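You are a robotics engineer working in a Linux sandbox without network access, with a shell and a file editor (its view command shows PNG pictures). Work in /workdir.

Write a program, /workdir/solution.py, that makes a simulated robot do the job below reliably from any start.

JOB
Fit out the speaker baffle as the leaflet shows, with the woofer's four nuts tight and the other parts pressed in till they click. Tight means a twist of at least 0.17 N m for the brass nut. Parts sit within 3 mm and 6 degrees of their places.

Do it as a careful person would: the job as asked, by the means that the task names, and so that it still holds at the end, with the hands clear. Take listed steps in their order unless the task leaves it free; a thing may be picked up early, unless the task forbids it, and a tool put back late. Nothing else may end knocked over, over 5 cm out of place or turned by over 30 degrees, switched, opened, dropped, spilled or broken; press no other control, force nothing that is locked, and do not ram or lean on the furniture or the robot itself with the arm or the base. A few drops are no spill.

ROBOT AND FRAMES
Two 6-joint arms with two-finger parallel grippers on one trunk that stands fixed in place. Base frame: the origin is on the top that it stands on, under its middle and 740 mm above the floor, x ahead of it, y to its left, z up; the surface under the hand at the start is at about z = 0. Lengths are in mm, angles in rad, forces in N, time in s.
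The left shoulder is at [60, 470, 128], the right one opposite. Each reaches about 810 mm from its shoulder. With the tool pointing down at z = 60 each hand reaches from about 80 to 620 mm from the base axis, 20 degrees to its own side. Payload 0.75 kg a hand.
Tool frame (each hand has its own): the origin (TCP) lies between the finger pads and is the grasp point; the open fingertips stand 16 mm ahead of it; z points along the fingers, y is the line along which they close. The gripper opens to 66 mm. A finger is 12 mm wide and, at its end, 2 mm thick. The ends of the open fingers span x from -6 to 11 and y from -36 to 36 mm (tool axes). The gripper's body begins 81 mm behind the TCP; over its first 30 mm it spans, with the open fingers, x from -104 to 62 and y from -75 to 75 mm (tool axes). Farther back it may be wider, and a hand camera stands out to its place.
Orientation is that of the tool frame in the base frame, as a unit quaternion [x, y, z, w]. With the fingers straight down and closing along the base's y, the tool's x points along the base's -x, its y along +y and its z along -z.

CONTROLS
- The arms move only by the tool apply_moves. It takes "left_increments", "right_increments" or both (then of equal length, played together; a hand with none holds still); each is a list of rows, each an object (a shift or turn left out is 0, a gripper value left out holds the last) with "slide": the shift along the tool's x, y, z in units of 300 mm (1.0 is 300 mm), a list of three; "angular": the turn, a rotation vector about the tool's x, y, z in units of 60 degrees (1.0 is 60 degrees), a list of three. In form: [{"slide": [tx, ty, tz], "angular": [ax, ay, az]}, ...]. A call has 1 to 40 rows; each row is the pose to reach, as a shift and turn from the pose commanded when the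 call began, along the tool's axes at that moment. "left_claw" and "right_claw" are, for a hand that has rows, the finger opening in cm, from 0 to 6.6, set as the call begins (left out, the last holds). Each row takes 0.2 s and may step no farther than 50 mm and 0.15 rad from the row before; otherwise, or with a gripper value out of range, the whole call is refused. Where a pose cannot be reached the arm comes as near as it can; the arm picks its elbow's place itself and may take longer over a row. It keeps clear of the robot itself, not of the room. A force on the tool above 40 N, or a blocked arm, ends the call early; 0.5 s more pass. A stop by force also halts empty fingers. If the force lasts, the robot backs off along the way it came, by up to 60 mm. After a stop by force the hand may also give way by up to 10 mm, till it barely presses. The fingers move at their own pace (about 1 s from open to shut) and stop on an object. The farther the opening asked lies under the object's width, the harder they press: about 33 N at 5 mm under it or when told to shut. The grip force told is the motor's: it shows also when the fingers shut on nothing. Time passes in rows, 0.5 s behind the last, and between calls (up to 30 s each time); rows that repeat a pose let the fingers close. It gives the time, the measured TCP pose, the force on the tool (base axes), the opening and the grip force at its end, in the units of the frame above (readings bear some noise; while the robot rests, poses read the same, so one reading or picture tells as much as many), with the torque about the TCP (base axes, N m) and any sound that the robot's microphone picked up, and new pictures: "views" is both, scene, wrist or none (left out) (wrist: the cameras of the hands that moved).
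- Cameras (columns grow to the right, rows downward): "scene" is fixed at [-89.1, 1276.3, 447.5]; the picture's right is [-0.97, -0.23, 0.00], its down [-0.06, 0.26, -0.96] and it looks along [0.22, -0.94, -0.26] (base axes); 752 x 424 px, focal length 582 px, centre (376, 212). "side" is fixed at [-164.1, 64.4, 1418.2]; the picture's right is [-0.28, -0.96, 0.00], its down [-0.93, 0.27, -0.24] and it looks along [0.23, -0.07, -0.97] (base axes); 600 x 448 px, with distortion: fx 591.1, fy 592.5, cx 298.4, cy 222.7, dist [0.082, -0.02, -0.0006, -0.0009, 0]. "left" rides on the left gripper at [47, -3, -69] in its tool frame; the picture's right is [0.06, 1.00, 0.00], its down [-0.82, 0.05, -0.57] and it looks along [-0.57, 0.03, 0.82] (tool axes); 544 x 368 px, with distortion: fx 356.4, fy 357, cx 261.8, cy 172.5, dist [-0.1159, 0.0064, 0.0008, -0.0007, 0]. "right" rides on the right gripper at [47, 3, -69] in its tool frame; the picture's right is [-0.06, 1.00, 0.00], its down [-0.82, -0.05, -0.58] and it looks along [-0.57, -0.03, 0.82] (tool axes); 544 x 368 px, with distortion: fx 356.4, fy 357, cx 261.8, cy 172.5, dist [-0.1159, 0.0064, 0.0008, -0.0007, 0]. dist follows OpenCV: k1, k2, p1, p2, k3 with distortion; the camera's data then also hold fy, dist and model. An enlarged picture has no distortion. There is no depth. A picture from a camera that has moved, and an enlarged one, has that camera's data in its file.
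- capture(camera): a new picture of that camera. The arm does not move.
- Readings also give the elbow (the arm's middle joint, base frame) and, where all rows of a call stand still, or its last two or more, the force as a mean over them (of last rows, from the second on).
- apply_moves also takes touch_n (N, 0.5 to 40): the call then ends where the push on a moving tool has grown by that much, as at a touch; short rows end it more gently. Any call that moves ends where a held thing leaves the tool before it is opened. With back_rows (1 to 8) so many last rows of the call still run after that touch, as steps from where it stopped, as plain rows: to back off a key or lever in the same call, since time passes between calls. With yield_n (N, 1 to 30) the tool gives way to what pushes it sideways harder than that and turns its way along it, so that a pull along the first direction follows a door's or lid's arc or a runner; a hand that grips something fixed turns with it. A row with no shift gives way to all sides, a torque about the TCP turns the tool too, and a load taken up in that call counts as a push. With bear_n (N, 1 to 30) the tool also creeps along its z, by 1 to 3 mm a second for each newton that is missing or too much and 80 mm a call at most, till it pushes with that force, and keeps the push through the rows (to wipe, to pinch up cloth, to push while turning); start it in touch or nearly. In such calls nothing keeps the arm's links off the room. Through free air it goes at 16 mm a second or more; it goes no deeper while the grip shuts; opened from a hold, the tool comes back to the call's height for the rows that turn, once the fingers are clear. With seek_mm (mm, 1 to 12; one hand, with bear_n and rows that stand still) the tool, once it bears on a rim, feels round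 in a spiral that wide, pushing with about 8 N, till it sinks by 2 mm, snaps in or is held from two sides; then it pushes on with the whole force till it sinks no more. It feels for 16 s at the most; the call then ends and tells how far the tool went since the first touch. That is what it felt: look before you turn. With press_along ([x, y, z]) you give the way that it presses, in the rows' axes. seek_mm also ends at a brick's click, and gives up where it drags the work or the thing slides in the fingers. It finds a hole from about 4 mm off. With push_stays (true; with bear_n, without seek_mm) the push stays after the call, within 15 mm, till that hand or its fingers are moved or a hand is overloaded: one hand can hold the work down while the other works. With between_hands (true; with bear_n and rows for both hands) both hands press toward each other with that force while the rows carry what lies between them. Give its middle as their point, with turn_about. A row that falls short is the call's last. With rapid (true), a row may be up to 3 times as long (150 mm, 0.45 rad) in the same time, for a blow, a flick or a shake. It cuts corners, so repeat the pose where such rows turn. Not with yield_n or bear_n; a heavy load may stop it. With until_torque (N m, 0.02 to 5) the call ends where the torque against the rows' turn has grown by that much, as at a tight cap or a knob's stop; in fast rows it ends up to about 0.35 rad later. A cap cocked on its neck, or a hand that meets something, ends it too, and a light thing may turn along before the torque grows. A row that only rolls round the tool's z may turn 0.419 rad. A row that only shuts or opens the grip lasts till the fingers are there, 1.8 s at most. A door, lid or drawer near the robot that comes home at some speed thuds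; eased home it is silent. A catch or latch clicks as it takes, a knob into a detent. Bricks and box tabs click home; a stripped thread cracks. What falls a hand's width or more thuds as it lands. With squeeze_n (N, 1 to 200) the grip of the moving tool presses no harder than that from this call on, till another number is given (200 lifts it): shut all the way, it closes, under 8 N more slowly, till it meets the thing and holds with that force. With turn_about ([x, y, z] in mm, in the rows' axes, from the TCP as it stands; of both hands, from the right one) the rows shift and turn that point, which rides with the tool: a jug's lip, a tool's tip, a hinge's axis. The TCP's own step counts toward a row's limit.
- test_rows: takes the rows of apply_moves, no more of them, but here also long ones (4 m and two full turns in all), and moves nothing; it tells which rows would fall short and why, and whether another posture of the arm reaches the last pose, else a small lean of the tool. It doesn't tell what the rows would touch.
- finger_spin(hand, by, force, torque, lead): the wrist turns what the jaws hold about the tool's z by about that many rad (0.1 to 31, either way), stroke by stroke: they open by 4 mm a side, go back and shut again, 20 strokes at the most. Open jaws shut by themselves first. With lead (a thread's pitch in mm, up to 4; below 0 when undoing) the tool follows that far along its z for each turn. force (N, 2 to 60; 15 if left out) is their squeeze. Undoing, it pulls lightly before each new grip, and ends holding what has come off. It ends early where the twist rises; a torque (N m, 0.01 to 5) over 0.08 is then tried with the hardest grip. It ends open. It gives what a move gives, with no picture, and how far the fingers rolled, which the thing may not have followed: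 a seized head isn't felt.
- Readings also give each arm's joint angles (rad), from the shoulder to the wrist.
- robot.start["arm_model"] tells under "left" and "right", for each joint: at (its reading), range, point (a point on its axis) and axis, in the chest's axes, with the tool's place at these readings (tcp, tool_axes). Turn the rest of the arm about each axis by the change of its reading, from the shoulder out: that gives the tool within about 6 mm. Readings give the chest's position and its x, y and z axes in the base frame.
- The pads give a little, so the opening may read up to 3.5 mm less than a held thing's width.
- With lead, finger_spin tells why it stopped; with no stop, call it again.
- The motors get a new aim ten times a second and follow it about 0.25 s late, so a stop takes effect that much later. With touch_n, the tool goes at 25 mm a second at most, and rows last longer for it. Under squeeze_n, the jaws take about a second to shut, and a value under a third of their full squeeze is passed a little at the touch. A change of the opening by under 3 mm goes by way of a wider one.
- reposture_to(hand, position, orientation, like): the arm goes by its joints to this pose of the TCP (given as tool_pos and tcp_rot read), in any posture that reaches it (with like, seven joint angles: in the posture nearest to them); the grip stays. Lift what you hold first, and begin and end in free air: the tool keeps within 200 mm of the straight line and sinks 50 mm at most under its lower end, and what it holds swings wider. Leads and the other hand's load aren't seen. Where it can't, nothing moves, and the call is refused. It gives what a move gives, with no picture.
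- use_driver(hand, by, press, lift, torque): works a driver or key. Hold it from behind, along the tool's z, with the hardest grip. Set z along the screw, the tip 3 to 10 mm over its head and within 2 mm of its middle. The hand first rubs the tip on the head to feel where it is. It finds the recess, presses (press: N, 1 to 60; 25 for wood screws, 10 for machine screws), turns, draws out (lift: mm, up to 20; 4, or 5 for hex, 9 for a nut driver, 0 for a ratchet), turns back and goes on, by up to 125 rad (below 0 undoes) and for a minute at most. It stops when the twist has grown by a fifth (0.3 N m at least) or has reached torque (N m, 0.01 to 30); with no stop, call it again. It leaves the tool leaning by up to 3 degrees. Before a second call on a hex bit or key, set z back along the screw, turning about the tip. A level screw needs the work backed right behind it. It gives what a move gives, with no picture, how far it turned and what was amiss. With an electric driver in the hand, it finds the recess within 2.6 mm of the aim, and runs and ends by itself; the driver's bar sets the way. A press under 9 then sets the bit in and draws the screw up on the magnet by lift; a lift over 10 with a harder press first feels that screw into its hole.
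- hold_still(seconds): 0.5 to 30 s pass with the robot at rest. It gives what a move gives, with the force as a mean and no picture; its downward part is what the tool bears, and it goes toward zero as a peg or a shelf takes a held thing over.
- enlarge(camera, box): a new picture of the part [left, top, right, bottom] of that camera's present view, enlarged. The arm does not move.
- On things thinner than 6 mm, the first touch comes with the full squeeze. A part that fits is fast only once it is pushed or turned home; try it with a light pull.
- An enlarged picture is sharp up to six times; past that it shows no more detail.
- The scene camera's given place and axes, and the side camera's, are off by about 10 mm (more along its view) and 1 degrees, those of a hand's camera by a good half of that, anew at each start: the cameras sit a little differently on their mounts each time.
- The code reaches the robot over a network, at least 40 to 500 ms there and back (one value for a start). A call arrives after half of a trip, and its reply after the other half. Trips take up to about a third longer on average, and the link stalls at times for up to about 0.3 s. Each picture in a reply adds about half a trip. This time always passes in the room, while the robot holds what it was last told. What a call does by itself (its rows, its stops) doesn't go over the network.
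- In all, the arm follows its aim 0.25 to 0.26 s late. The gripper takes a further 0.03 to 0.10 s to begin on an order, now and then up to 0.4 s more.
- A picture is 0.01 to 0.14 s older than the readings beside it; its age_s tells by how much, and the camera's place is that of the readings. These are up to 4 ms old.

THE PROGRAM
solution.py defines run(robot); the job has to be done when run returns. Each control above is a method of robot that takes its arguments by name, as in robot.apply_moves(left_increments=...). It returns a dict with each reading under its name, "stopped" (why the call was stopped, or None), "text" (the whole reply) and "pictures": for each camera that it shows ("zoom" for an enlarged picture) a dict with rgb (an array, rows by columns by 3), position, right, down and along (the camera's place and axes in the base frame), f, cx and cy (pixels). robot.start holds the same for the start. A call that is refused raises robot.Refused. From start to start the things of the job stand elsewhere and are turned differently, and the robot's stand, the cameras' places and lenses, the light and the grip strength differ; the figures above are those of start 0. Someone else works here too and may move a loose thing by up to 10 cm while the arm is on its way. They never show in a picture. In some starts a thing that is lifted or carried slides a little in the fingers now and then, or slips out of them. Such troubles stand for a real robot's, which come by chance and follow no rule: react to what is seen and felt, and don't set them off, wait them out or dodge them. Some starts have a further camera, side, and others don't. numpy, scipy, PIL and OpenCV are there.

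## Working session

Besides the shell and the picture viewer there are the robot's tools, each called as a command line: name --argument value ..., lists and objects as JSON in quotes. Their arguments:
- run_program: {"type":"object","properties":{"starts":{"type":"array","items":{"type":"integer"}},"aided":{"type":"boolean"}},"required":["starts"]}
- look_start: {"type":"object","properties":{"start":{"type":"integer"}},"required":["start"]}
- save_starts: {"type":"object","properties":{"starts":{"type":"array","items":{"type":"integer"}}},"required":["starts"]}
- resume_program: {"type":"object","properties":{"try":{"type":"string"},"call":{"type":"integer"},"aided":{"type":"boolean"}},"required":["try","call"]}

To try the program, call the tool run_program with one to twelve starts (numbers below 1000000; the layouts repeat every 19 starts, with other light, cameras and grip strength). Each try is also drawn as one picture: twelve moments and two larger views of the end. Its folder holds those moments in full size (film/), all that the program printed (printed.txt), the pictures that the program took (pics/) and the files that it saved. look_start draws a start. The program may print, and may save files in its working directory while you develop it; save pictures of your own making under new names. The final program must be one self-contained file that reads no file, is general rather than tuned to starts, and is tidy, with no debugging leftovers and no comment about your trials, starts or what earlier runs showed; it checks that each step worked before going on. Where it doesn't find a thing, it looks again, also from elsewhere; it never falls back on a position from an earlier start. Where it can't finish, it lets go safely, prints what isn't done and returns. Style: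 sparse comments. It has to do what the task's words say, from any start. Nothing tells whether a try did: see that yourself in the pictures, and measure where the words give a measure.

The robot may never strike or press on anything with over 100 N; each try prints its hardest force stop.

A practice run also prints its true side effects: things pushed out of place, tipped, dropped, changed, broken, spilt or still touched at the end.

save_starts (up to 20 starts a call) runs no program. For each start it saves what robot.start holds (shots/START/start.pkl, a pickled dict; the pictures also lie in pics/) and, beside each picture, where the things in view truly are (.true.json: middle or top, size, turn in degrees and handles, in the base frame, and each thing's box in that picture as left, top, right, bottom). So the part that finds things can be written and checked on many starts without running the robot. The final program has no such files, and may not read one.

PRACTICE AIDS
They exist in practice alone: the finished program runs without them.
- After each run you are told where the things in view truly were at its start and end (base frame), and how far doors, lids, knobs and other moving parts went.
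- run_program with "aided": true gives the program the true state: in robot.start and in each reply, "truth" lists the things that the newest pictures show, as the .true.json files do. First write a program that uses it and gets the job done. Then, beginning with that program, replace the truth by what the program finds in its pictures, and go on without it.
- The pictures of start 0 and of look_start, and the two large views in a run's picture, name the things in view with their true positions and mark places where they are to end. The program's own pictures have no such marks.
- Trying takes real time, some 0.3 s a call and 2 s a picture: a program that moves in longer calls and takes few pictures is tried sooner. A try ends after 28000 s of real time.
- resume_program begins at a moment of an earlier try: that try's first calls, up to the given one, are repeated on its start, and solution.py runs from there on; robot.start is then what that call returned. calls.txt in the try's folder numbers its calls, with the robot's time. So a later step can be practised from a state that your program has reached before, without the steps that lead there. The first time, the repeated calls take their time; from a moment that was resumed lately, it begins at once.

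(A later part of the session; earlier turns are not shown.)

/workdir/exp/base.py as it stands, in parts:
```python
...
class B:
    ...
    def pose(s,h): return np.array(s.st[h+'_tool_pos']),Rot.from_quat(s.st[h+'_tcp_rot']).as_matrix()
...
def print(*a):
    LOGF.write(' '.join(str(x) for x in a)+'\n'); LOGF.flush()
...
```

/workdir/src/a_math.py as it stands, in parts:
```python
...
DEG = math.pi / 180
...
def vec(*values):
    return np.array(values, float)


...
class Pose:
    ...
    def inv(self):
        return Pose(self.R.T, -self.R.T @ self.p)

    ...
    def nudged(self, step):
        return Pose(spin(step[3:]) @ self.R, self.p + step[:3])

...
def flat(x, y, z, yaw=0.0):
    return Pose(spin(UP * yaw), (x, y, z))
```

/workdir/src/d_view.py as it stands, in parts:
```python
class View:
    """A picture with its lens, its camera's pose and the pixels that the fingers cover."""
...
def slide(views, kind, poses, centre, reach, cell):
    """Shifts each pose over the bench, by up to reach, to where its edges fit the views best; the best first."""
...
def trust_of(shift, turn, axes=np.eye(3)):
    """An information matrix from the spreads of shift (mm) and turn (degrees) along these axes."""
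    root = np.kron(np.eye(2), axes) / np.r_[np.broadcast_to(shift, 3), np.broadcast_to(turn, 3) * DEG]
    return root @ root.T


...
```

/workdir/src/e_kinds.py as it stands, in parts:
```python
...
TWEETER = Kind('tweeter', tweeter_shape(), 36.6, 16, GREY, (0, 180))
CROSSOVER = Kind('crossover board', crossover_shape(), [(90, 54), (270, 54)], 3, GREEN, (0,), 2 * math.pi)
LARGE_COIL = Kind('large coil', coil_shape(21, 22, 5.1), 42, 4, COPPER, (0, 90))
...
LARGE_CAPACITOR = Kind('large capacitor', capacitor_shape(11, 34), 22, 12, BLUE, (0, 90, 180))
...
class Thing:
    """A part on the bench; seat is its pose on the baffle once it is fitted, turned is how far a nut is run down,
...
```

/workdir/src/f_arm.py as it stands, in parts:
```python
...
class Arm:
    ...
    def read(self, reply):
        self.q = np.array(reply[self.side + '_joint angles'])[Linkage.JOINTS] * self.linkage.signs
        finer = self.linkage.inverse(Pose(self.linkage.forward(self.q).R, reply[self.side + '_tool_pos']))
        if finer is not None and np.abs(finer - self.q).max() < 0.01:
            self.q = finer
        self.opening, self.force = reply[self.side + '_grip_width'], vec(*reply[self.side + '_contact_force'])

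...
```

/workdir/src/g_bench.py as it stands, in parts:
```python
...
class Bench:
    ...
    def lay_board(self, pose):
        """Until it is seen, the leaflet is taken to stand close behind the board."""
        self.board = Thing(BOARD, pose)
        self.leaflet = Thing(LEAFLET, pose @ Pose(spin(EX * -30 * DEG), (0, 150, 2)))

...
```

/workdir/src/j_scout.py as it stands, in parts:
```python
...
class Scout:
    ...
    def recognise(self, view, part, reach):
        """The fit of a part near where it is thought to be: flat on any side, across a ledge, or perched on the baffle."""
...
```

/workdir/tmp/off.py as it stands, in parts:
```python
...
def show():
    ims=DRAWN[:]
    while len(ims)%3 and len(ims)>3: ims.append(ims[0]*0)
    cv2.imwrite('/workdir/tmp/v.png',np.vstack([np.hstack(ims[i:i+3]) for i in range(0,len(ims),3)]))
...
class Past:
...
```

run_program --starts '[100,101,102,103,104,105,106,107,108,109]'

```text
start 100: the program ran to its end; ended at 1349 s after 845 calls; force stops 0; side effects: none; picture: runs/033_start100/film.png
truly, at the start (base frame, mm): speaker baffle middle [315.0, 80.0, 29.0], turned -90.0 degrees; woofer middle [375.0, 345.0, 38.0], turned -86.0 degrees; brass nut middle [469.0, 70.0, 9.0], turned 68.0 degrees; brass nut middle [213.0, 373.0, 18.0], turned 145.0 degrees; brass nut middle [220.0, 521.0, 9.0], turned 46.0 degrees; brass nut middle [224.0, 477.0, 9.0], turned 4.0 degrees; tweeter middle [413.0, -215.0, 25.0], turned -90.0 degrees; port tube middle [118.0, -317.0, 19.0], turned -83.0 degrees; crossover board middle [342.0, -140.0, 22.0], turned -90.0 degrees; large coil middle [305.0, -207.0, 20.0], turned 167.0 degrees; small coil middle [252.0, -269.0, 18.0], turned 70.0 degrees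; large capacitor middle [259.0, -321.0, 17.0], turned 151.0 degrees; small capacitor middle [258.0, -362.0, 13.0], turned -154.0 degrees; resistor middle [227.0, -203.0, 17.0], turned -87.0 degrees; speaker board middle [330.0, 80.0, 5.0], turned -90.0 degrees; speaker leaflet middle [595.0, 80.0, 133.0], turned -90.0 degrees
truly, at the end (base frame, mm): speaker baffle middle [312.0, 83.0, 29.0], turned -91.0 degrees; woofer middle [314.0, 165.0, 62.0], turned -91.0 degrees; brass nut middle [366.0, 111.0, 44.0], turned 0.0 degrees; brass nut middle [261.0, 219.0, 44.0], turned 115.0 degrees; brass nut middle [367.0, 217.0, 44.0], turned -51.0 degrees; brass nut middle [260.0, 113.0, 44.0], turned -141.0 degrees; tweeter middle [300.0, 49.0, 39.0], turned -67.0 degrees; port tube middle [371.0, 40.0, 52.0], turned -102.0 degrees; crossover board middle [310.0, -36.0, 46.0], turned -91.0 degrees; large coil middle [374.0, -37.0, 56.0], turned 175.0 degrees; small coil middle [328.0, -36.0, 54.0], turned 51.0 degrees; large capacitor middle [291.0, -36.0, 62.0], turned 126.0 degrees; small capacitor middle [262.0, -35.0, 58.0], turned -166.0 degrees; resistor middle [235.0, -34.0, 52.0], turned -91.0 degrees; blue t-shirt middle [545.0, -414.0, 60.0]; laundry tub middle [535.0, -413.0, 40.0], turned -90.0 degrees
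The baffle is fitted out.

start 101: the program ran to its end; ended at 1258 s after 785 calls; force stops 0; side effects: none; picture: runs/033_start101/film.png
truly, at the start (base frame, mm): speaker baffle middle [315.0, 80.0, 29.0], turned -90.0 degrees; woofer middle [375.0, 345.0, 38.0], turned -86.0 degrees; brass nut middle [452.0, 225.0, 18.0], turned -29.0 degrees; brass nut middle [143.0, 160.0, 9.0], turned -64.0 degrees; brass nut middle [215.0, 419.0, 18.0], turned -2.0 degrees; brass nut middle [102.0, 360.0, 9.0], turned 102.0 degrees; tweeter middle [337.0, -235.0, 25.0], turned 75.0 degrees; port tube middle [327.0, -324.0, 33.0], turned -137.0 degrees; crossover board middle [342.0, -140.0, 22.0], turned -90.0 degrees; large coil middle [255.0, -347.0, 11.0], turned 119.0 degrees; small coil middle [153.0, -271.0, 9.0], turned -26.0 degrees; large capacitor middle [448.0, -70.0, 26.0], turned -167.0 degrees; small capacitor middle [254.0, -283.0, 22.0], turned -31.0 degrees; resistor middle [124.0, -363.0, 8.0], turned -179.0 degrees; speaker board middle [330.0, 80.0, 5.0], turned -90.0 degrees; speaker leaflet middle [591.0, 114.0, 133.0], turned -89.0 degrees
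truly, at the end (base frame, mm): speaker baffle middle [313.0, 81.0, 29.0], turned -91.0 degrees; woofer middle [315.0, 163.0, 62.0], turned -91.0 degrees; brass nut middle [367.0, 109.0, 44.0], turned -4.0 degrees; brass nut middle [263.0, 217.0, 44.0], turned -64.0 degrees; brass nut middle [369.0, 215.0, 44.0], turned -57.0 degrees; brass nut middle [261.0, 111.0, 44.0], turned 107.0 degrees; tweeter middle [301.0, 48.0, 39.0], turned 110.0 degrees; port tube middle [373.0, 38.0, 52.0], turned -81.0 degrees; crossover board middle [311.0, -38.0, 46.0], turned -91.0 degrees; large coil middle [375.0, -39.0, 56.0], turned 140.0 degrees; small coil middle [329.0, -38.0, 54.0], turned -65.0 degrees; large capacitor middle [292.0, -37.0, 62.0], turned 171.0 degrees; small capacitor middle [263.0, -37.0, 58.0], turned -43.0 degrees; resistor middle [236.0, -36.0, 52.0], turned 89.0 degrees; blue t-shirt middle [545.0, -414.0, 60.0]; laundry tub middle [535.0, -413.0, 40.0], turned -90.0 degrees
The baffle is fitted out.

start 102: the program ran to its end; ended at 2714 s after 1179 calls; force stops 0; side effects: none; picture: runs/033_start102/film.png
truly, at the start (base frame, mm): speaker baffle middle [315.0, -20.0, 29.0], turned -90.0 degrees; woofer middle [375.0, 245.0, 38.0], turned -86.0 degrees; brass nut middle [467.0, 30.0, 9.0], turned 39.0 degrees; brass nut middle [172.0, 261.0, 9.0], turned -127.0 degrees; brass nut middle [146.0, 317.0, 9.0], turned -111.0 degrees; brass nut middle [313.0, 389.0, 9.0], turned -134.0 degrees; tweeter middle [413.0, -315.0, 25.0], turned -90.0 degrees; port tube middle [223.0, -478.0, 18.0], turned -172.0 degrees; crossover board middle [342.0, -240.0, 22.0], turned -90.0 degrees; large coil middle [338.0,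 -351.0, 20.0], turned -123.0 degrees; small coil middle [286.0, -414.0, 13.0], turned -167.0 degrees; large capacitor middle [399.0, -383.0, 26.0], turned 17.0 degrees; small capacitor middle [213.0, -355.0, 22.0], turned 162.0 degrees; resistor middle [165.0, -126.0, 8.0], turned -161.0 degrees; red t-shirt middle [538.0, 468.0, 50.0]; laundry tub middle [535.0, 473.0, 40.0], turned -90.0 degrees
truly, at the end (base frame, mm): speaker baffle middle [313.0, -15.0, 29.0], turned -91.0 degrees; woofer middle [314.0, 66.0, 62.0], turned -91.0 degrees; brass nut middle [366.0, 13.0, 44.0], turned -57.0 degrees; brass nut middle [262.0, 120.0, 44.0], turned -178.0 degrees; brass nut middle [260.0, 14.0, 44.0], turned -157.0 degrees; brass nut middle [368.0, 119.0, 44.0], turned -144.0 degrees; tweeter middle [354.0, -278.0, 32.0], turned -65.0 degrees; port tube middle [372.0, -58.0, 52.0], turned -7.0 degrees; crossover board middle [342.0, -240.0, 22.0], turned -90.0 degrees; large coil middle [338.0, -351.0, 20.0], turned -123.0 degrees; small coil middle [287.0, -415.0, 13.0], turned -167.0 degrees; large capacitor middle [399.0, -383.0, 26.0], turned 17.0 degrees; small capacitor middle [213.0, -355.0, 22.0], turned 162.0 degrees; resistor middle [165.0, -126.0, 8.0], turned -161.0 degrees; red t-shirt middle [538.0, 468.0, 50.0]; blue t-shirt middle [545.0, -514.0, 60.0]
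Stopped, because the tweeter is not where it was.
Not done: tweeter, crossover board, large coil, small coil, resistor, small capacitor, large capacitor.

start 103: the program ran to its end; ended at 1278 s after 851 calls; force stops 0; side effects: none; picture: runs/033_start103/film.png
truly, at the start (base frame, mm): speaker baffle middle [315.0, 180.0, 29.0], turned -90.0 degrees; woofer middle [375.0, 445.0, 38.0], turned -86.0 degrees; brass nut middle [269.0, 484.0, 18.0], turned 73.0 degrees; brass nut middle [174.0, 555.0, 9.0], turned 70.0 degrees; brass nut middle [322.0, 628.0, 9.0], turned 65.0 degrees; brass nut middle [289.0, 558.0, 18.0], turned -116.0 degrees; tweeter middle [413.0, -115.0, 25.0], turned -90.0 degrees; port tube middle [207.0, -256.0, 33.0], turned -127.0 degrees; crossover board middle [342.0, -40.0, 22.0], turned -90.0 degrees; large coil middle [331.0, -139.0, 20.0], turned -31.0 degrees; small coil middle [462.0, 87.0, 15.0], turned 66.0 degrees; large capacitor middle [135.0, -176.0, 17.0], turned 7.0 degrees; small capacitor middle [337.0, -277.0, 13.0], turned 116.0 degrees; resistor middle [221.0, -176.0, 17.0], turned -112.0 degrees; speaker board middle [330.0, 180.0, 5.0], turned -90.0 degrees; speaker leaflet middle [597.0, 179.0, 133.0], turned -89.0 degrees
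truly, at the end (base frame, mm): speaker baffle middle [311.0, 184.0, 29.0], turned -91.0 degrees; woofer middle [313.0, 266.0, 62.0], turned -91.0 degrees; brass nut middle [260.0, 320.0, 44.0], turned 21.0 degrees; brass nut middle [259.0, 214.0, 44.0], turned -27.0 degrees; brass nut middle [366.0, 318.0, 44.0], turned 2.0 degrees; tweeter middle [299.0, 150.0, 39.0], turned 0.0 degrees; port tube middle [371.0, 141.0, 52.0], turned -61.0 degrees; crossover board middle [310.0, 65.0, 46.0], turned -91.0 degrees; large coil middle [374.0, 64.0, 56.0], turned -16.0 degrees; small coil middle [328.0, 65.0, 54.0], turned 91.0 degrees; large capacitor middle [291.0, 65.0, 62.0], turned -46.0 degrees; small capacitor middle [262.0, 66.0, 58.0], turned -161.0 degrees; resistor middle [235.0, 66.0, 52.0], turned -91.0 degrees; blue t-shirt middle [545.0, -314.0, 60.0]; speaker board middle [330.0, 180.0, 5.0], turned -90.0 degrees; laundry tub middle [535.0, -313.0, 40.0], turned -90.0 degrees
The baffle is fitted out.

start 104: the program ran to its end; ended at 1575 s after 883 calls; force stops 0; side effects: none; picture: runs/033_start104/film.png
truly, at the start (base frame, mm): speaker baffle middle [385.0, -238.0, 29.0], turned -91.0 degrees; woofer middle [375.0, 45.0, 38.0], turned -86.0 degrees; brass nut middle [276.0, 71.0, 18.0], turned 119.0 degrees; brass nut middle [176.0, 188.0, 9.0], turned 65.0 degrees; brass nut middle [162.0, 93.0, 9.0], turned 136.0 degrees; brass nut middle [221.0, 109.0, 18.0], turned -120.0 degrees; tweeter middle [413.0, -515.0, 25.0], turned -90.0 degrees; port tube middle [350.0, -591.0, 42.0], turned 172.0 degrees; crossover board middle [342.0, -440.0, 22.0], turned -90.0 degrees; large coil middle [342.0, -510.0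, 20.0], turned -90.0 degrees; small coil middle [107.0, -613.0, 9.0], turned -132.0 degrees; large capacitor middle [241.0, -642.0, 17.0], turned 7.0 degrees; small capacitor middle [294.0, -519.0, 22.0], turned 47.0 degrees; resistor middle [294.0, -588.0, 17.0], turned -40.0 degrees; red t-shirt middle [538.0, 268.0, 50.0]; laundry tub middle [535.0, 273.0, 40.0], turned -90.0 degrees
truly, at the end (base frame, mm): speaker baffle middle [386.0, -238.0, 26.0], turned -90.0 degrees; woofer middle [388.0, -156.0, 59.0], turned 180.0 degrees; brass nut middle [335.0, -102.0, 44.0], turned 72.0 degrees; brass nut middle [441.0, -103.0, 39.0], turned 10.0 degrees; brass nut middle [334.0, -208.0, 44.0], turned 81.0 degrees; brass nut middle [440.0, -209.0, 39.0], turned 164.0 degrees; tweeter middle [374.0, -272.0, 36.0], turned -46.0 degrees; port tube middle [447.0, -280.0, 47.0], turned -92.0 degrees; crossover board middle [386.0, -357.0, 43.0], turned -91.0 degrees; large coil middle [450.0, -357.0, 50.0], turned -62.0 degrees; small coil middle [404.0, -357.0, 50.0], turned -34.0 degrees; large capacitor middle [368.0, -356.0, 59.0], turned 71.0 degrees; small capacitor middle [338.0, -356.0, 57.0], turned 71.0 degrees; resistor middle [311.0, -356.0, 52.0], turned 90.0 degrees; speaker board middle [330.0, -220.0, 5.0], turned -90.0 degrees; red t-shirt middle [538.0, 268.0, 50.0]
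The baffle is fitted out.

start 105: the program ran to its end; ended at 1356 s after 794 calls; force stops 0; side effects: none; picture: runs/033_start105/film.png
truly, at the start (base frame, mm): speaker baffle middle [315.0, -220.0, 29.0], turned -90.0 degrees; woofer middle [375.0, 45.0, 38.0], turned -86.0 degrees; brass nut middle [94.0, 135.0, 9.0], turned -93.0 degrees; brass nut middle [302.0, 211.0, 9.0], turned 164.0 degrees; brass nut middle [206.0, 70.0, 18.0], turned -179.0 degrees; brass nut middle [225.0, 175.0, 9.0], turned 173.0 degrees; tweeter middle [413.0, -515.0, 25.0], turned -90.0 degrees; port tube middle [365.0, -575.0, 42.0], turned -90.0 degrees; crossover board middle [369.0, -430.0, 22.0], turned 86.0 degrees; large coil middle [342.0, -510.0, 20.0], turned -90.0 degrees; small coil middle [93.0, -579.0, 9.0], turned -117.0 degrees; large capacitor middle [241.0, -581.0, 26.0], turned -70.0 degrees; small capacitor middle [218.0, -647.0, 13.0], turned -109.0 degrees; resistor middle [288.0, -626.0, 8.0], turned 71.0 degrees; red t-shirt middle [538.0, 268.0, 50.0]; laundry tub middle [535.0, 273.0, 40.0], turned -90.0 degrees
truly, at the end (base frame, mm): speaker baffle middle [314.0, -221.0, 29.0], turned -90.0 degrees; woofer middle [314.0, -139.0, 62.0], turned 180.0 degrees; brass nut middle [261.0, -191.0, 44.0], turned -161.0 degrees; brass nut middle [367.0, -86.0, 44.0], turned 55.0 degrees; brass nut middle [261.0, -85.0, 44.0], turned 126.0 degrees; brass nut middle [367.0, -192.0, 44.0], turned 142.0 degrees; tweeter middle [301.0, -255.0, 39.0], turned -36.0 degrees; port tube middle [373.0, -263.0, 52.0], turned 21.0 degrees; crossover board middle [313.0, -340.0, 46.0], turned -90.0 degrees; large coil middle [377.0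, -340.0, 56.0], turned -61.0 degrees; small coil middle [331.0, -340.0, 54.0], turned -31.0 degrees; large capacitor middle [294.0, -339.0, 62.0], turned -16.0 degrees; small capacitor middle [265.0, -339.0, 58.0], turned -33.0 degrees; resistor middle [238.0, -339.0, 52.0], turned -90.0 degrees; speaker board middle [330.0, -220.0, 5.0], turned -90.0 degrees; red t-shirt middle [538.0, 268.0, 50.0]
The baffle is fitted out.

start 106: the program ran to its end; ended at 1374 s after 923 calls; force stops 0; side effects: none; picture: runs/033_start106/film.png
truly, at the start (base frame, mm): speaker baffle middle [315.0, 80.0, 29.0], turned -90.0 degrees; woofer middle [375.0, 345.0, 38.0], turned -86.0 degrees; brass nut middle [210.0, 453.0, 18.0], turned 91.0 degrees; brass nut middle [290.0, 502.0, 9.0], turned -27.0 degrees; brass nut middle [168.0, 361.0, 9.0], turned -92.0 degrees; brass nut middle [267.0, 315.0, 18.0], turned 13.0 degrees; tweeter middle [224.0, -382.0, 16.0], turned -52.0 degrees; port tube middle [387.0, -271.0, 42.0], turned 19.0 degrees; crossover board middle [342.0, -140.0, 22.0], turned -90.0 degrees; large coil middle [342.0, -210.0, 20.0], turned -90.0 degrees; small coil middle [249.0, -284.0, 18.0], turned 85.0 degrees; large capacitor middle [467.0, -16.0, 17.0], turned 134.0 degrees; small capacitor middle [183.0, -275.0, 8.0], turned 77.0 degrees; resistor middle [306.0, -370.0, 8.0], turned -65.0 degrees; speaker board middle [330.0, 80.0, 5.0], turned -90.0 degrees; speaker leaflet middle [611.0, 117.0, 133.0], turned -91.0 degrees
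truly, at the end (base frame, mm): speaker baffle middle [313.0, 82.0, 29.0], turned -91.0 degrees; woofer middle [315.0, 163.0, 62.0], turned -91.0 degrees; brass nut middle [260.0, 111.0, 44.0], turned 8.0 degrees; brass nut middle [368.0, 216.0, 44.0], turned -90.0 degrees; brass nut middle [366.0, 110.0, 44.0], turned -122.0 degrees; brass nut middle [262.0, 217.0, 44.0], turned -30.0 degrees; tweeter middle [300.0, 48.0, 39.0], turned -24.0 degrees; port tube middle [372.0, 39.0, 52.0], turned 156.0 degrees; crossover board middle [311.0, -37.0, 46.0], turned -91.0 degrees; large coil middle [375.0, -39.0, 56.0], turned -76.0 degrees; small coil middle [329.0, -38.0, 54.0], turned 73.0 degrees; large capacitor middle [292.0, -37.0, 62.0], turned 155.0 degrees; small capacitor middle [263.0, -37.0, 58.0], turned 40.0 degrees; resistor middle [236.0, -36.0, 52.0], turned -91.0 degrees; blue t-shirt middle [545.0, -414.0, 60.0]; laundry tub middle [535.0, -413.0, 40.0], turned -90.0 degrees
The baffle is fitted out.

start 107: the program ran to its end; ended at 1231 s after 789 calls; force stops 0; side effects: none; picture: runs/033_start107/film.png
truly, at the start (base frame, mm): speaker baffle middle [265.0, -170.0, 29.0], turned -90.0 degrees; woofer middle [325.0, 95.0, 38.0], turned -86.0 degrees; brass nut middle [210.0, 30.0, 18.0], turned -90.0 degrees; brass nut middle [178.0, 185.0, 18.0], turned -75.0 degrees; brass nut middle [234.0, 234.0, 9.0], turned 21.0 degrees; brass nut middle [71.0, 181.0, 9.0], turned -145.0 degrees; tweeter middle [363.0, -465.0, 25.0], turned -90.0 degrees; port tube middle [317.0, -543.0, 42.0], turned -1.0 degrees; crossover board middle [292.0, -390.0, 22.0], turned -90.0 degrees; large coil middle [292.0, -460.0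, 20.0], turned -90.0 degrees; small coil middle [103.0, -613.0, 9.0], turned -62.0 degrees; large capacitor middle [220.0, -578.0, 17.0], turned 175.0 degrees; small capacitor middle [208.0, -634.0, 13.0], turned -27.0 degrees; resistor middle [232.0, -525.0, 17.0], turned -179.0 degrees; red t-shirt middle [488.0, 318.0, 50.0]; laundry tub middle [485.0, 323.0, 40.0], turned -90.0 degrees
truly, at the end (base frame, mm): speaker baffle middle [258.0, -175.0, 29.0], turned -86.0 degrees; woofer middle [253.0, -93.0, 62.0], turned -86.0 degrees; brass nut middle [197.0, -44.0, 44.0], turned -124.0 degrees; brass nut middle [309.0, -143.0, 44.0], turned -114.0 degrees; brass nut middle [303.0, -37.0, 44.0], turned -12.0 degrees; brass nut middle [204.0, -150.0, 44.0], turned -115.0 degrees; tweeter middle [248.0, -210.0, 39.0], turned -51.0 degrees; port tube middle [321.0, -213.0, 52.0], turned -60.0 degrees; crossover board middle [266.0, -294.0, 46.0], turned -86.0 degrees; large coil middle [330.0, -290.0, 56.0], turned -65.0 degrees; small coil middle [284.0, -293.0, 54.0], turned 48.0 degrees; large capacitor middle [247.0, -295.0, 62.0], turned -117.0 degrees; small capacitor middle [218.0, -297.0, 58.0], turned 61.0 degrees; resistor middle [191.0, -299.0, 52.0], turned -87.0 degrees; red t-shirt middle [488.0, 318.0, 50.0]; laundry tub middle [485.0, 323.0, 40.0], turned -90.0 degrees
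The baffle is fitted out.

start 108: the program ran to its end; ended at 1387 s after 823 calls; force stops 0; side effects: none; picture: runs/033_start108/film.png
truly, at the start (base frame, mm): speaker baffle middle [315.0, -220.0, 29.0], turned -90.0 degrees; woofer middle [375.0, 45.0, 38.0], turned -86.0 degrees; brass nut middle [469.0, -143.0, 9.0], turned -157.0 degrees; brass nut middle [347.0, 155.0, 18.0], turned -33.0 degrees; brass nut middle [117.0, 169.0, 9.0], turned -40.0 degrees; brass nut middle [99.0, 49.0, 9.0], turned 2.0 degrees; tweeter middle [229.0, -625.0, 16.0], turned -163.0 degrees; port tube middle [284.0, -703.0, 33.0], turned -67.0 degrees; crossover board middle [342.0, -440.0, 22.0], turned -90.0 degrees; large coil middle [91.0, -605.0, 11.0], turned 15.0 degrees; small coil middle [159.0, -293.0, 9.0], turned 28.0 degrees; large capacitor middle [373.0, -528.0, 26.0], turned 169.0 degrees; small capacitor middle [289.0, -500.0, 22.0], turned 78.0 degrees; resistor middle [361.0, -592.0, 17.0], turned -118.0 degrees; red t-shirt middle [538.0, 268.0, 50.0]; laundry tub middle [535.0, 273.0, 40.0], turned -90.0 degrees
truly, at the end (base frame, mm): speaker baffle middle [310.0, -221.0, 29.0], turned -90.0 degrees; woofer middle [310.0, -139.0, 62.0], turned -90.0 degrees; brass nut middle [363.0, -192.0, 44.0], turned 48.0 degrees; brass nut middle [257.0, -192.0, 44.0], turned -67.0 degrees; brass nut middle [364.0, -86.0, 44.0], turned -92.0 degrees; brass nut middle [258.0, -86.0, 44.0], turned -22.0 degrees; tweeter middle [298.0, -255.0, 39.0], turned -72.0 degrees; port tube middle [370.0, -263.0, 52.0], turned 7.0 degrees; crossover board middle [310.0, -340.0, 46.0], turned -90.0 degrees; large coil middle [374.0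, -341.0, 56.0], turned 108.0 degrees; small coil middle [328.0, -340.0, 54.0], turned 5.0 degrees; large capacitor middle [290.0, -340.0, 62.0], turned -142.0 degrees; small capacitor middle [262.0, -340.0, 58.0], turned 129.0 degrees; resistor middle [235.0, -340.0, 52.0], turned -90.0 degrees; speaker board middle [330.0, -220.0, 5.0], turned -90.0 degrees; red t-shirt middle [538.0, 268.0, 50.0]
The baffle is fitted out.

start 109: the program ran to its end; ended at 1404 s after 879 calls; force stops 0; side effects: none; picture: runs/033_start109/film.png
truly, at the start (base frame, mm): speaker baffle middle [315.0, -20.0, 29.0], turned -90.0 degrees; woofer middle [375.0, 245.0, 38.0], turned -86.0 degrees; brass nut middle [440.0, -12.0, 18.0], turned -16.0 degrees; brass nut middle [172.0, 348.0, 9.0], turned -122.0 degrees; brass nut middle [341.0, 342.0, 18.0], turned 60.0 degrees; brass nut middle [215.0, 380.0, 9.0], turned -3.0 degrees; tweeter middle [413.0, -315.0, 25.0], turned -90.0 degrees; port tube middle [284.0, -464.0, 33.0], turned 100.0 degrees; crossover board middle [342.0, -240.0, 22.0], turned -90.0 degrees; large coil middle [342.0, -310.0, 20.0], turned -90.0 degrees; small coil middle [156.0, -9.0, 9.0], turned -135.0 degrees; large capacitor middle [335.0, -373.0, 26.0], turned 77.0 degrees; small capacitor middle [464.0, -183.0, 13.0], turned -63.0 degrees; resistor middle [230.0, -404.0, 15.0], turned -141.0 degrees; speaker board middle [330.0, -20.0, 5.0], turned -90.0 degrees; speaker leaflet middle [598.0, -4.0, 133.0], turned -87.0 degrees
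truly, at the end (base frame, mm): speaker baffle middle [315.0, -16.0, 29.0], turned -90.0 degrees; woofer middle [315.0, 65.0, 62.0], turned -90.0 degrees; brass nut middle [262.0, 119.0, 44.0], turned -63.0 degrees; brass nut middle [262.0, 13.0, 44.0], turned -166.0 degrees; brass nut middle [368.0, 13.0, 44.0], turned -142.0 degrees; brass nut middle [368.0, 119.0, 44.0], turned -16.0 degrees; tweeter middle [303.0, -50.0, 39.0], turned -49.0 degrees; port tube middle [375.0, -58.0, 52.0], turned 150.0 degrees; crossover board middle [314.0, -135.0, 46.0], turned -90.0 degrees; large coil middle [378.0, -135.0, 56.0], turned -75.0 degrees; small coil middle [332.0, -135.0, 54.0], turned -180.0 degrees; large capacitor middle [295.0, -135.0, 62.0], turned 21.0 degrees; small capacitor middle [266.0, -135.0, 58.0], turned 139.0 degrees; resistor middle [239.0, -135.0, 52.0], turned -90.0 degrees; red t-shirt middle [538.0, 468.0, 50.0]; blue t-shirt middle [545.0, -514.0, 60.0]
The baffle is fitted out.
```

```bash
cd /workdir; md5sum solution.py /tmp/final_v1.py; ls runs/033_start102 runs/033_start102/film; ls runs/033_start102/pics | wc -l; wc -l runs/033_start102/calls.txt; head -c 900 runs/033_start102/calls.txt; echo; grep -an "stopped\|left the tool" runs/033_start10*/calls.txt | cut -c1-220 | head -30
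```

```text
bb05ad7fbc3630ac9a543eb1a2f72342  solution.py
bb05ad7fbc3630ac9a543eb1a2f72342  /tmp/final_v1.py
runs/033_start102:
calls.txt
film
film.png
pics
printed.txt
solution.py

runs/033_start102/film:
00_0s.png
01_62s.png
02_125s.png
03_261s.png
04_403s.png
05_624s.png
06_914s.png
07_1126s.png
08_1392s.png
09_1811s.png
10_2234s.png
11_2714s.png
748
1179 runs/033_start102/calls.txt
1 0.2 s capture
2 0.8 s capture
3 7.9 s apply_moves
4 11.0 s apply_moves
5 11.3 s capture
6 13.8 s apply_moves
7 14.1 s capture
8 16.8 s apply_moves
9 17.1 s capture
10 20.2 s apply_moves
11 20.5 s capture
12 24.2 s apply_moves
13 26.5 s apply_moves
14 26.9 s capture
15 29.9 s apply_moves
16 30.3 s capture
17 32.7 s apply_moves
18 33.1 s capture
19 38.2 s apply_moves
20 38.5 s capture
21 56.7 s apply_moves
22 58.8 s apply_moves
23 59.1 s capture
24 62.4 s apply_moves
25 62.8 s capture
26 65.4 s apply_moves
27 65.8 s capture
28 68.4 s apply_moves
29 68.8 s capture
30 71.2 s apply_moves
31 71.6 s capture
32 74.0 s apply_moves
33 74.4 s capture
34 77.0 s apply_moves
35 77.4 s capture
36 80.5 s apply_moves
37 80.9 s capture
38 85.0 s apply_moves
39 85.3 s capture
40 90.0 s apply_moves
41 90.4 s capture
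42 92.9 s apply_moves
43 93.2 s capture
44 97.9 s apply_moves
45 98.3 s capture
46 105.4 s
```

View /workdir/runs/033_start102/film.png

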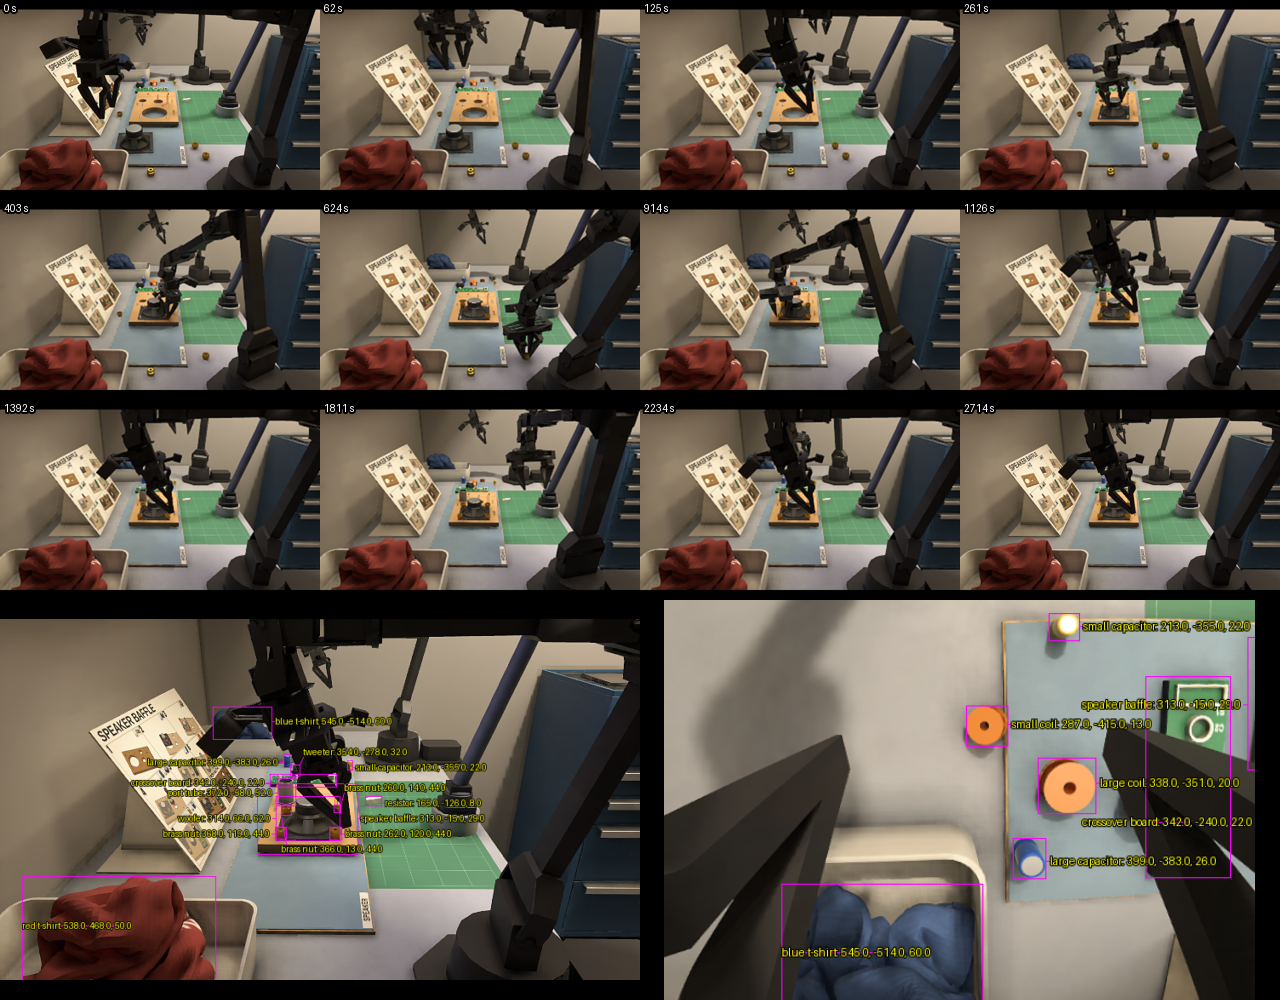

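View /workdir/runs/033_start103/film.png

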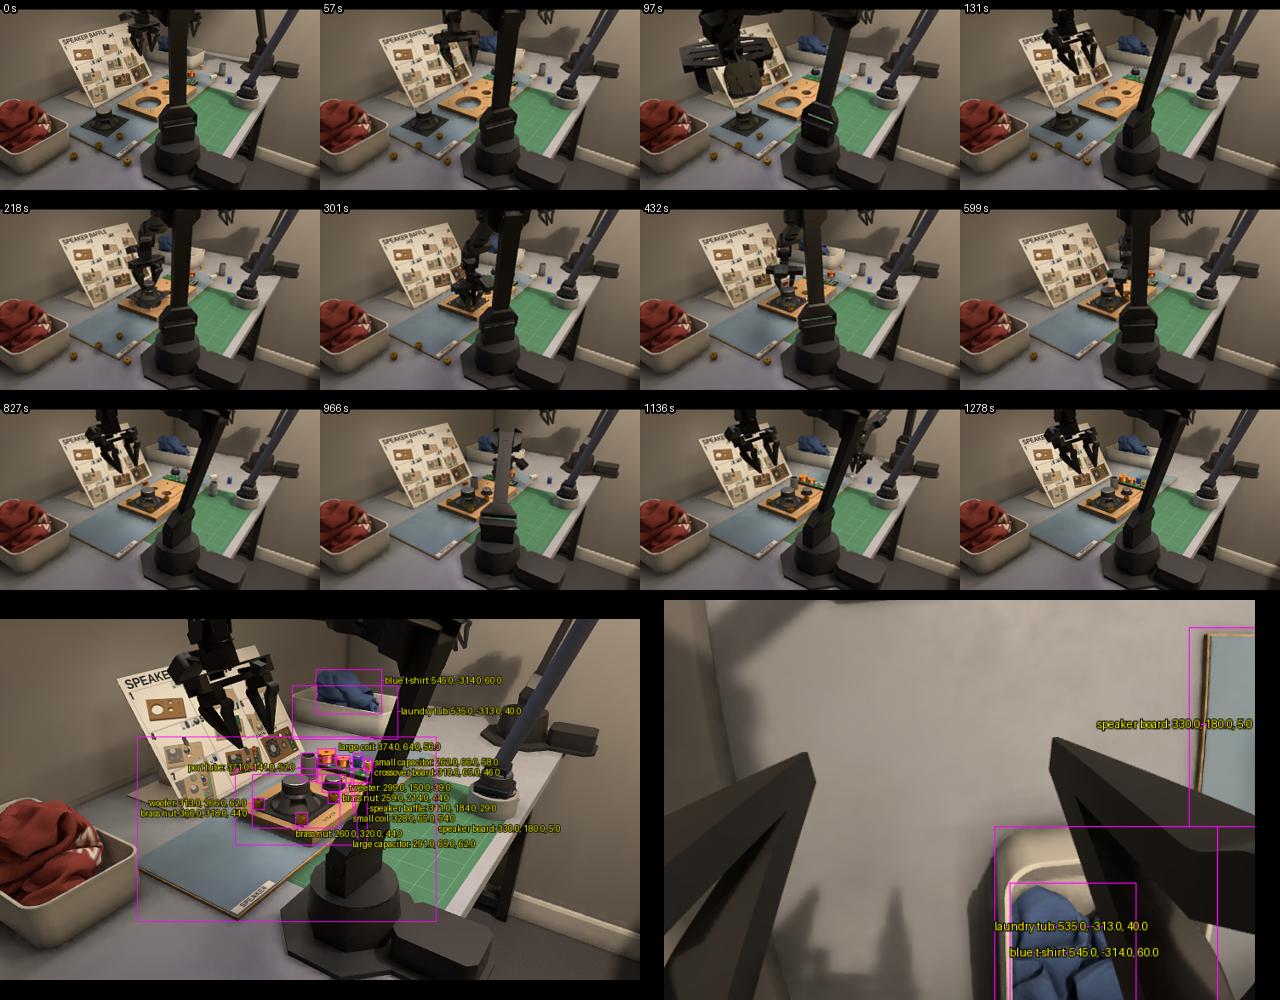

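```bash
cd /workdir; ls runs/033_start102/pics | grep png | sed -n '1,6p;130,175p' | tr '\n' ' '; echo; cat runs/033_start102/pics/$(ls runs/033_start102/pics | grep json | sed -n 140p) | head -c 900; echo; cut -d' ' -f4- runs/033_start102/calls.txt | sort | uniq -c; grep -n enlarge runs/033_start102/calls.txt | awk '{print $1,$2}' | tr '\n' ';'
```

```text
000_left.png 000_right.png 000_scene.png 000_side.png 001_left.png 002_right.png 1188_right.png 118_left.png 1190_right.png 1192_right.png 1194_right.png 1196_right.png 1198_right.png 1200_right.png 1202_right.png 1205_right.png 1207_right.png 1210_left.png 1212_left.png 1214_left.png 1216_left.png 1218_left.png 1220_left.png 1222_left.png 1224_left.png 1226_left.png 1229_left.png 1232_left.png 1234_left.png 1237_zoom.png 1239_right.png 1241_right.png 1243_right.png 1245_right.png 143_left.png 145_zoom.png 147_left.png 153_left.png 155_left.png 172_left.png 174_left.png 204_left.png 210_left.png 215_left.png 226_zoom.png 228_left.png 235_left.png 237_left.png 260_left.png 263_left.png 300_left.png 311_left.png 
{"position": [89.7, -337.2, 334.7], "right": [-0.2462, -0.9684, -0.0388], "down": [-0.9573, 0.2367, 0.1656], "along": [-0.1512, 0.0779, -0.9854], "f": 356.4, "cx": 261.8, "cy": 172.5, "fy": 357.0, "dist": [-0.1159, 0.0064, 0.0008, -0.0007, 0], "model": "radial", "age_s": 0.05}
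    751 apply_moves
    350 capture
     20 enlarge
     58 test_rows
119:119 268.9;191:191 426.9;284:284 616.6;352:352 767.8;364:364 801.7;377:377 833.7;473:473 1005.9;520:520 1053.6;559:559 1117.3;572:572 1140.5;586:586 1174.6;662:662 1365.4;716:716 1513.5;780:780 1684.4;856:856 1867.2;910:910 2016.7;974:974 2185.7;1050:1050 2369.9;1104:1104 2519.7;1168:1168 2688.8;
```

```bash
cd /workdir; cat > tmp/sheet.py <<'E'
import sys,glob,os,cv2,numpy as np,json
d,a,b=sys.argv[1],int(sys.argv[2]),int(sys.argv[3]); only=sys.argv[4] if len(sys.argv)>4 else ''; w=int(sys.argv[5]) if len(sys.argv)>5 else 400
fs=sorted((int(os.path.basename(f).split('_')[0]),f) for f in glob.glob('/workdir/runs/%s/pics/*.png'%d))
fs=[(i,f) for i,f in fs if a<=i<=b and only in f]; ims=[]
for i,f in fs:
    im=cv2.resize(cv2.imread(f),(w,w*368//544)); cv2.putText(im,os.path.basename(f)[:-4],(4,16),0,0.55,(0,255,255),2); ims.append(im)
n=1600//w
while len(ims)%n: ims.append(ims[0]*0)
cv2.imwrite('/workdir/tmp/v.png',np.vstack([np.hstack(ims[i:i+n]) for i in range(0,len(ims),n)])); print(len(fs))
E
ls runs/033_start102/pics | grep "zoom.png" | sort -n | tr '\n' ' '; sed -n '553,592p' runs/033_start102/calls.txt | awk '{printf "%s:%s:%s ",$1,$2,substr($4,1,3)}'; python3 tmp/sheet.py 033_start102 588 650
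```

```text
145_zoom.png 226_zoom.png 325_zoom.png 397_zoom.png 410_zoom.png 424_zoom.png 523_zoom.png 571_zoom.png 611_zoom.png 625_zoom.png 639_zoom.png 718_zoom.png 774_zoom.png 840_zoom.png 918_zoom.png 974_zoom.png 1039_zoom.png 1117_zoom.png 1172_zoom.png 1237_zoom.png 553:1106.7:app 554:1107.8:app 555:1109.4:app 556:1111.5:app 557:1111.8:cap 558:1116.9:app 559:1117.3:enl 560:1120.5:app 561:1120.9:cap 562:1122.4:app 563:1123.6:app 564:1125.5:app 565:1126.8:app 566:1128.2:app 567:1132.4:app 568:1133.5:app 569:1135.0:app 570:1136.9:app 571:1140.1:app 572:1140.5:enl 573:1150.3:app 574:1150.7:cap 575:1153.4:app 576:1153.8:cap 577:1156.4:app 578:1157.0:cap 579:1160.2:app 580:1160.6:cap 581:1164.9:app 582:1165.3:cap 583:1167.2:app 584:1168.5:app 585:1174.2:app 586:1174.6:enl 587:1182.4:app 588:1182.7:cap 589:1185.4:app 590:1185.8:cap 591:1188.7:app 592:1189.0:cap 14
```

View /workdir/tmp/v.png

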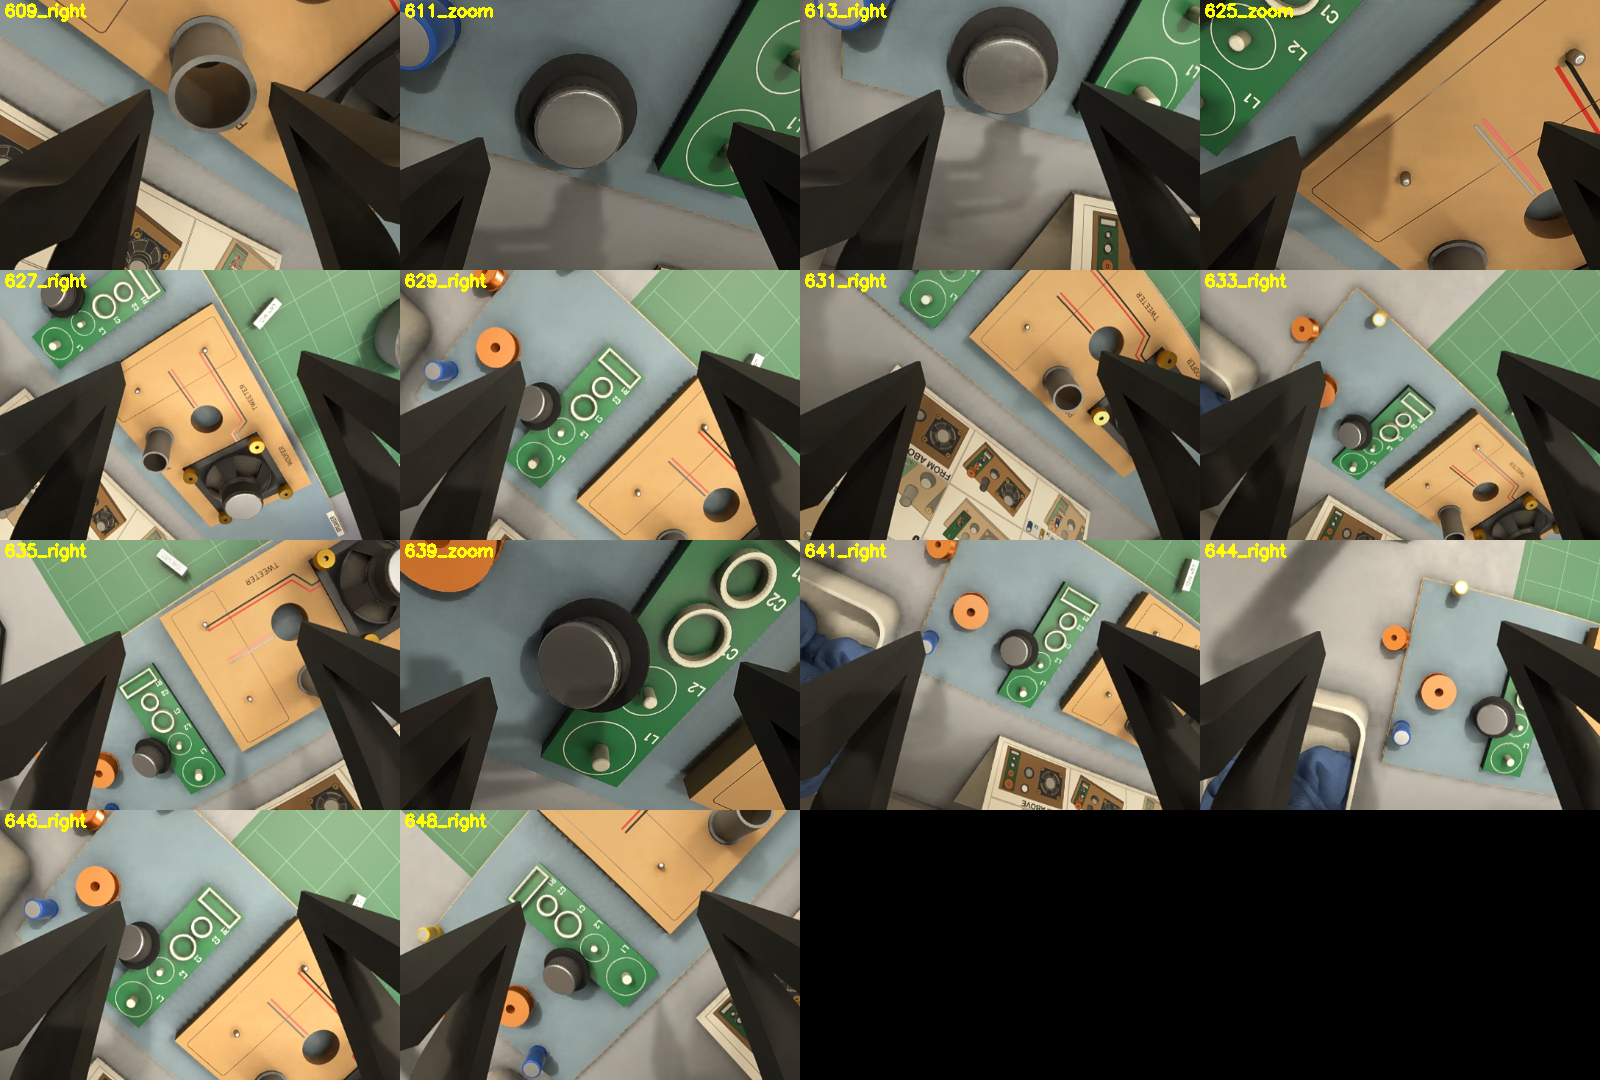

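```bash
cd /workdir; cat > tmp/t6.py <<'E'
exec(open('/workdir/tmp/off.py').read())
import json
def load(name):
    d='/workdir/runs/033_start102/pics/'+name; p=json.load(open(d+'.json')); p['rgb']=cv2.imread(d+'.png')[:,:,::-1].copy()
    R=Rotation.from_matrix(np.column_stack([p['right'],p['down'],p['along']])).as_matrix()
    return View(p,Pose(R,p['position']))
P=Past('032_start83'); j=P.job; b=j.bench
b.baffle.pose=flat(313,-15,9,-91*DEG); b.lay_board(flat(330,-20,0,-math.pi/2))
X=Thing(CROSSOVER,flat(342,-240,9,-math.pi/2))
b.parts=[X,Thing(LARGE_COIL,flat(338,-351,9)),Thing(LARGE_CAPACITOR,flat(399,-383,9))]
j.scout.dropped=True
for name in sys.argv[1:]:
    v=load(name)
    poses=slide([v],CROSSOVER,[X.pose.nudged(vec(0,0,dz,0,0,t*DEG)) for t in range(-9,10,2) for dz in (-10,0,10)],X.middle,30,1.5)
    f=max((v.fit(CROSSOVER.alone,p,(16,12,8,5,4),trust_of(15,4)) for p in poses[:10]),key=merit)
    v.pose=X.pose@f.pose.inv()@v.pose; print(name,'crossover %.2f'%f.share,f.count)
    part=Thing(TWEETER,flat(352,-282,9)); b.parts.append(part); t=time.time()
    fit=j.scout.recognise(v,part,20); print('   middle',Thing(TWEETER,fit.pose).middle,'%.1f s'%(time.time()-t)); b.parts.remove(part)
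show()
E
python3 tmp/t6.py 639_zoom 718_zoom 774_zoom 840_zoom 918_zoom 974_zoom; cp tmp/v.png tmp/v1.png; ls runs/033_start103/pics | grep "png" | sort -n | tail -75 | tr '\n' ' '
```

```text
639_zoom crossover 0.70 459
 recognise tweeter moved [2.2 4.1 0.5] foot [ 354.2 -278.1   40.5] tilt 179.57 0.36 270
   middle [ 354.2 -277.9   25. ] 0.1 s
718_zoom crossover 0.69 452
 recognise tweeter moved [2.1 4.  0.9] foot [ 354.1 -278.1   40.9] tilt 179.59 0.34 270
   middle [ 354.1 -278.    25.4] 0.1 s
774_zoom crossover 0.68 421
 recognise tweeter moved [ 1.9  3.5 -0. ] foot [ 353.9 -278.5   40. ] tilt 179.78 0.36 269
   middle [ 353.9 -278.5   24.5] 0.1 s
840_zoom crossover 0.69 428
 recognise tweeter moved [1.8 3.4 0.4] foot [ 353.8 -278.7   40.4] tilt 179.75 0.35 270
   middle [ 353.8 -278.6   24.9] 0.1 s
918_zoom crossover 0.69 434
 recognise tweeter moved [2.1 3.9 1.1] foot [ 354.2 -278.2   41.1] tilt 179.76 0.33 269
   middle [ 354.1 -278.1   25.6] 0.1 s
974_zoom crossover 0.67 406
 recognise tweeter moved [2.2 3.9 0.7] foot [ 354.2 -278.3   40.7] tilt 179.42 0.34 269
   middle [ 354.2 -278.1   25.2] 0.1 s
225_left.png 231_left.png 233_left.png 252_left.png 254_left.png 291_left.png 297_left.png 335_zoom.png 396_left.png 401_left.png 403_left.png 421_left.png 423_left.png 456_left.png 463_left.png 470_zoom.png 472_left.png 479_left.png 481_left.png 500_left.png 502_left.png 518_left.png 530_left.png 536_left.png 545_right.png 547_right.png 553_right.png 560_left.png 562_left.png 564_left.png 572_left.png 574_left.png 597_left.png 600_right.png 602_right.png 612_right.png 619_zoom.png 621_left.png 629_left.png 631_left.png 650_left.png 652_left.png 654_left.png 656_left.png 662_left.png 664_left.png 688_left.png 691_zoom.png 693_right.png 700_right.png 702_right.png 718_right.png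 721_left.png 737_zoom.png 740_left.png 745_left.png 747_left.png 770_left.png 772_left.png 787_zoom.png 790_right.png 795_right.png 797_right.png 811_right.png 813_zoom.png 815_right.png 821_right.png 823_right.png 846_right.png 849_left.png 868_zoom.png 870_right.png 878_right.png 880_right.png 904_right.png 
```

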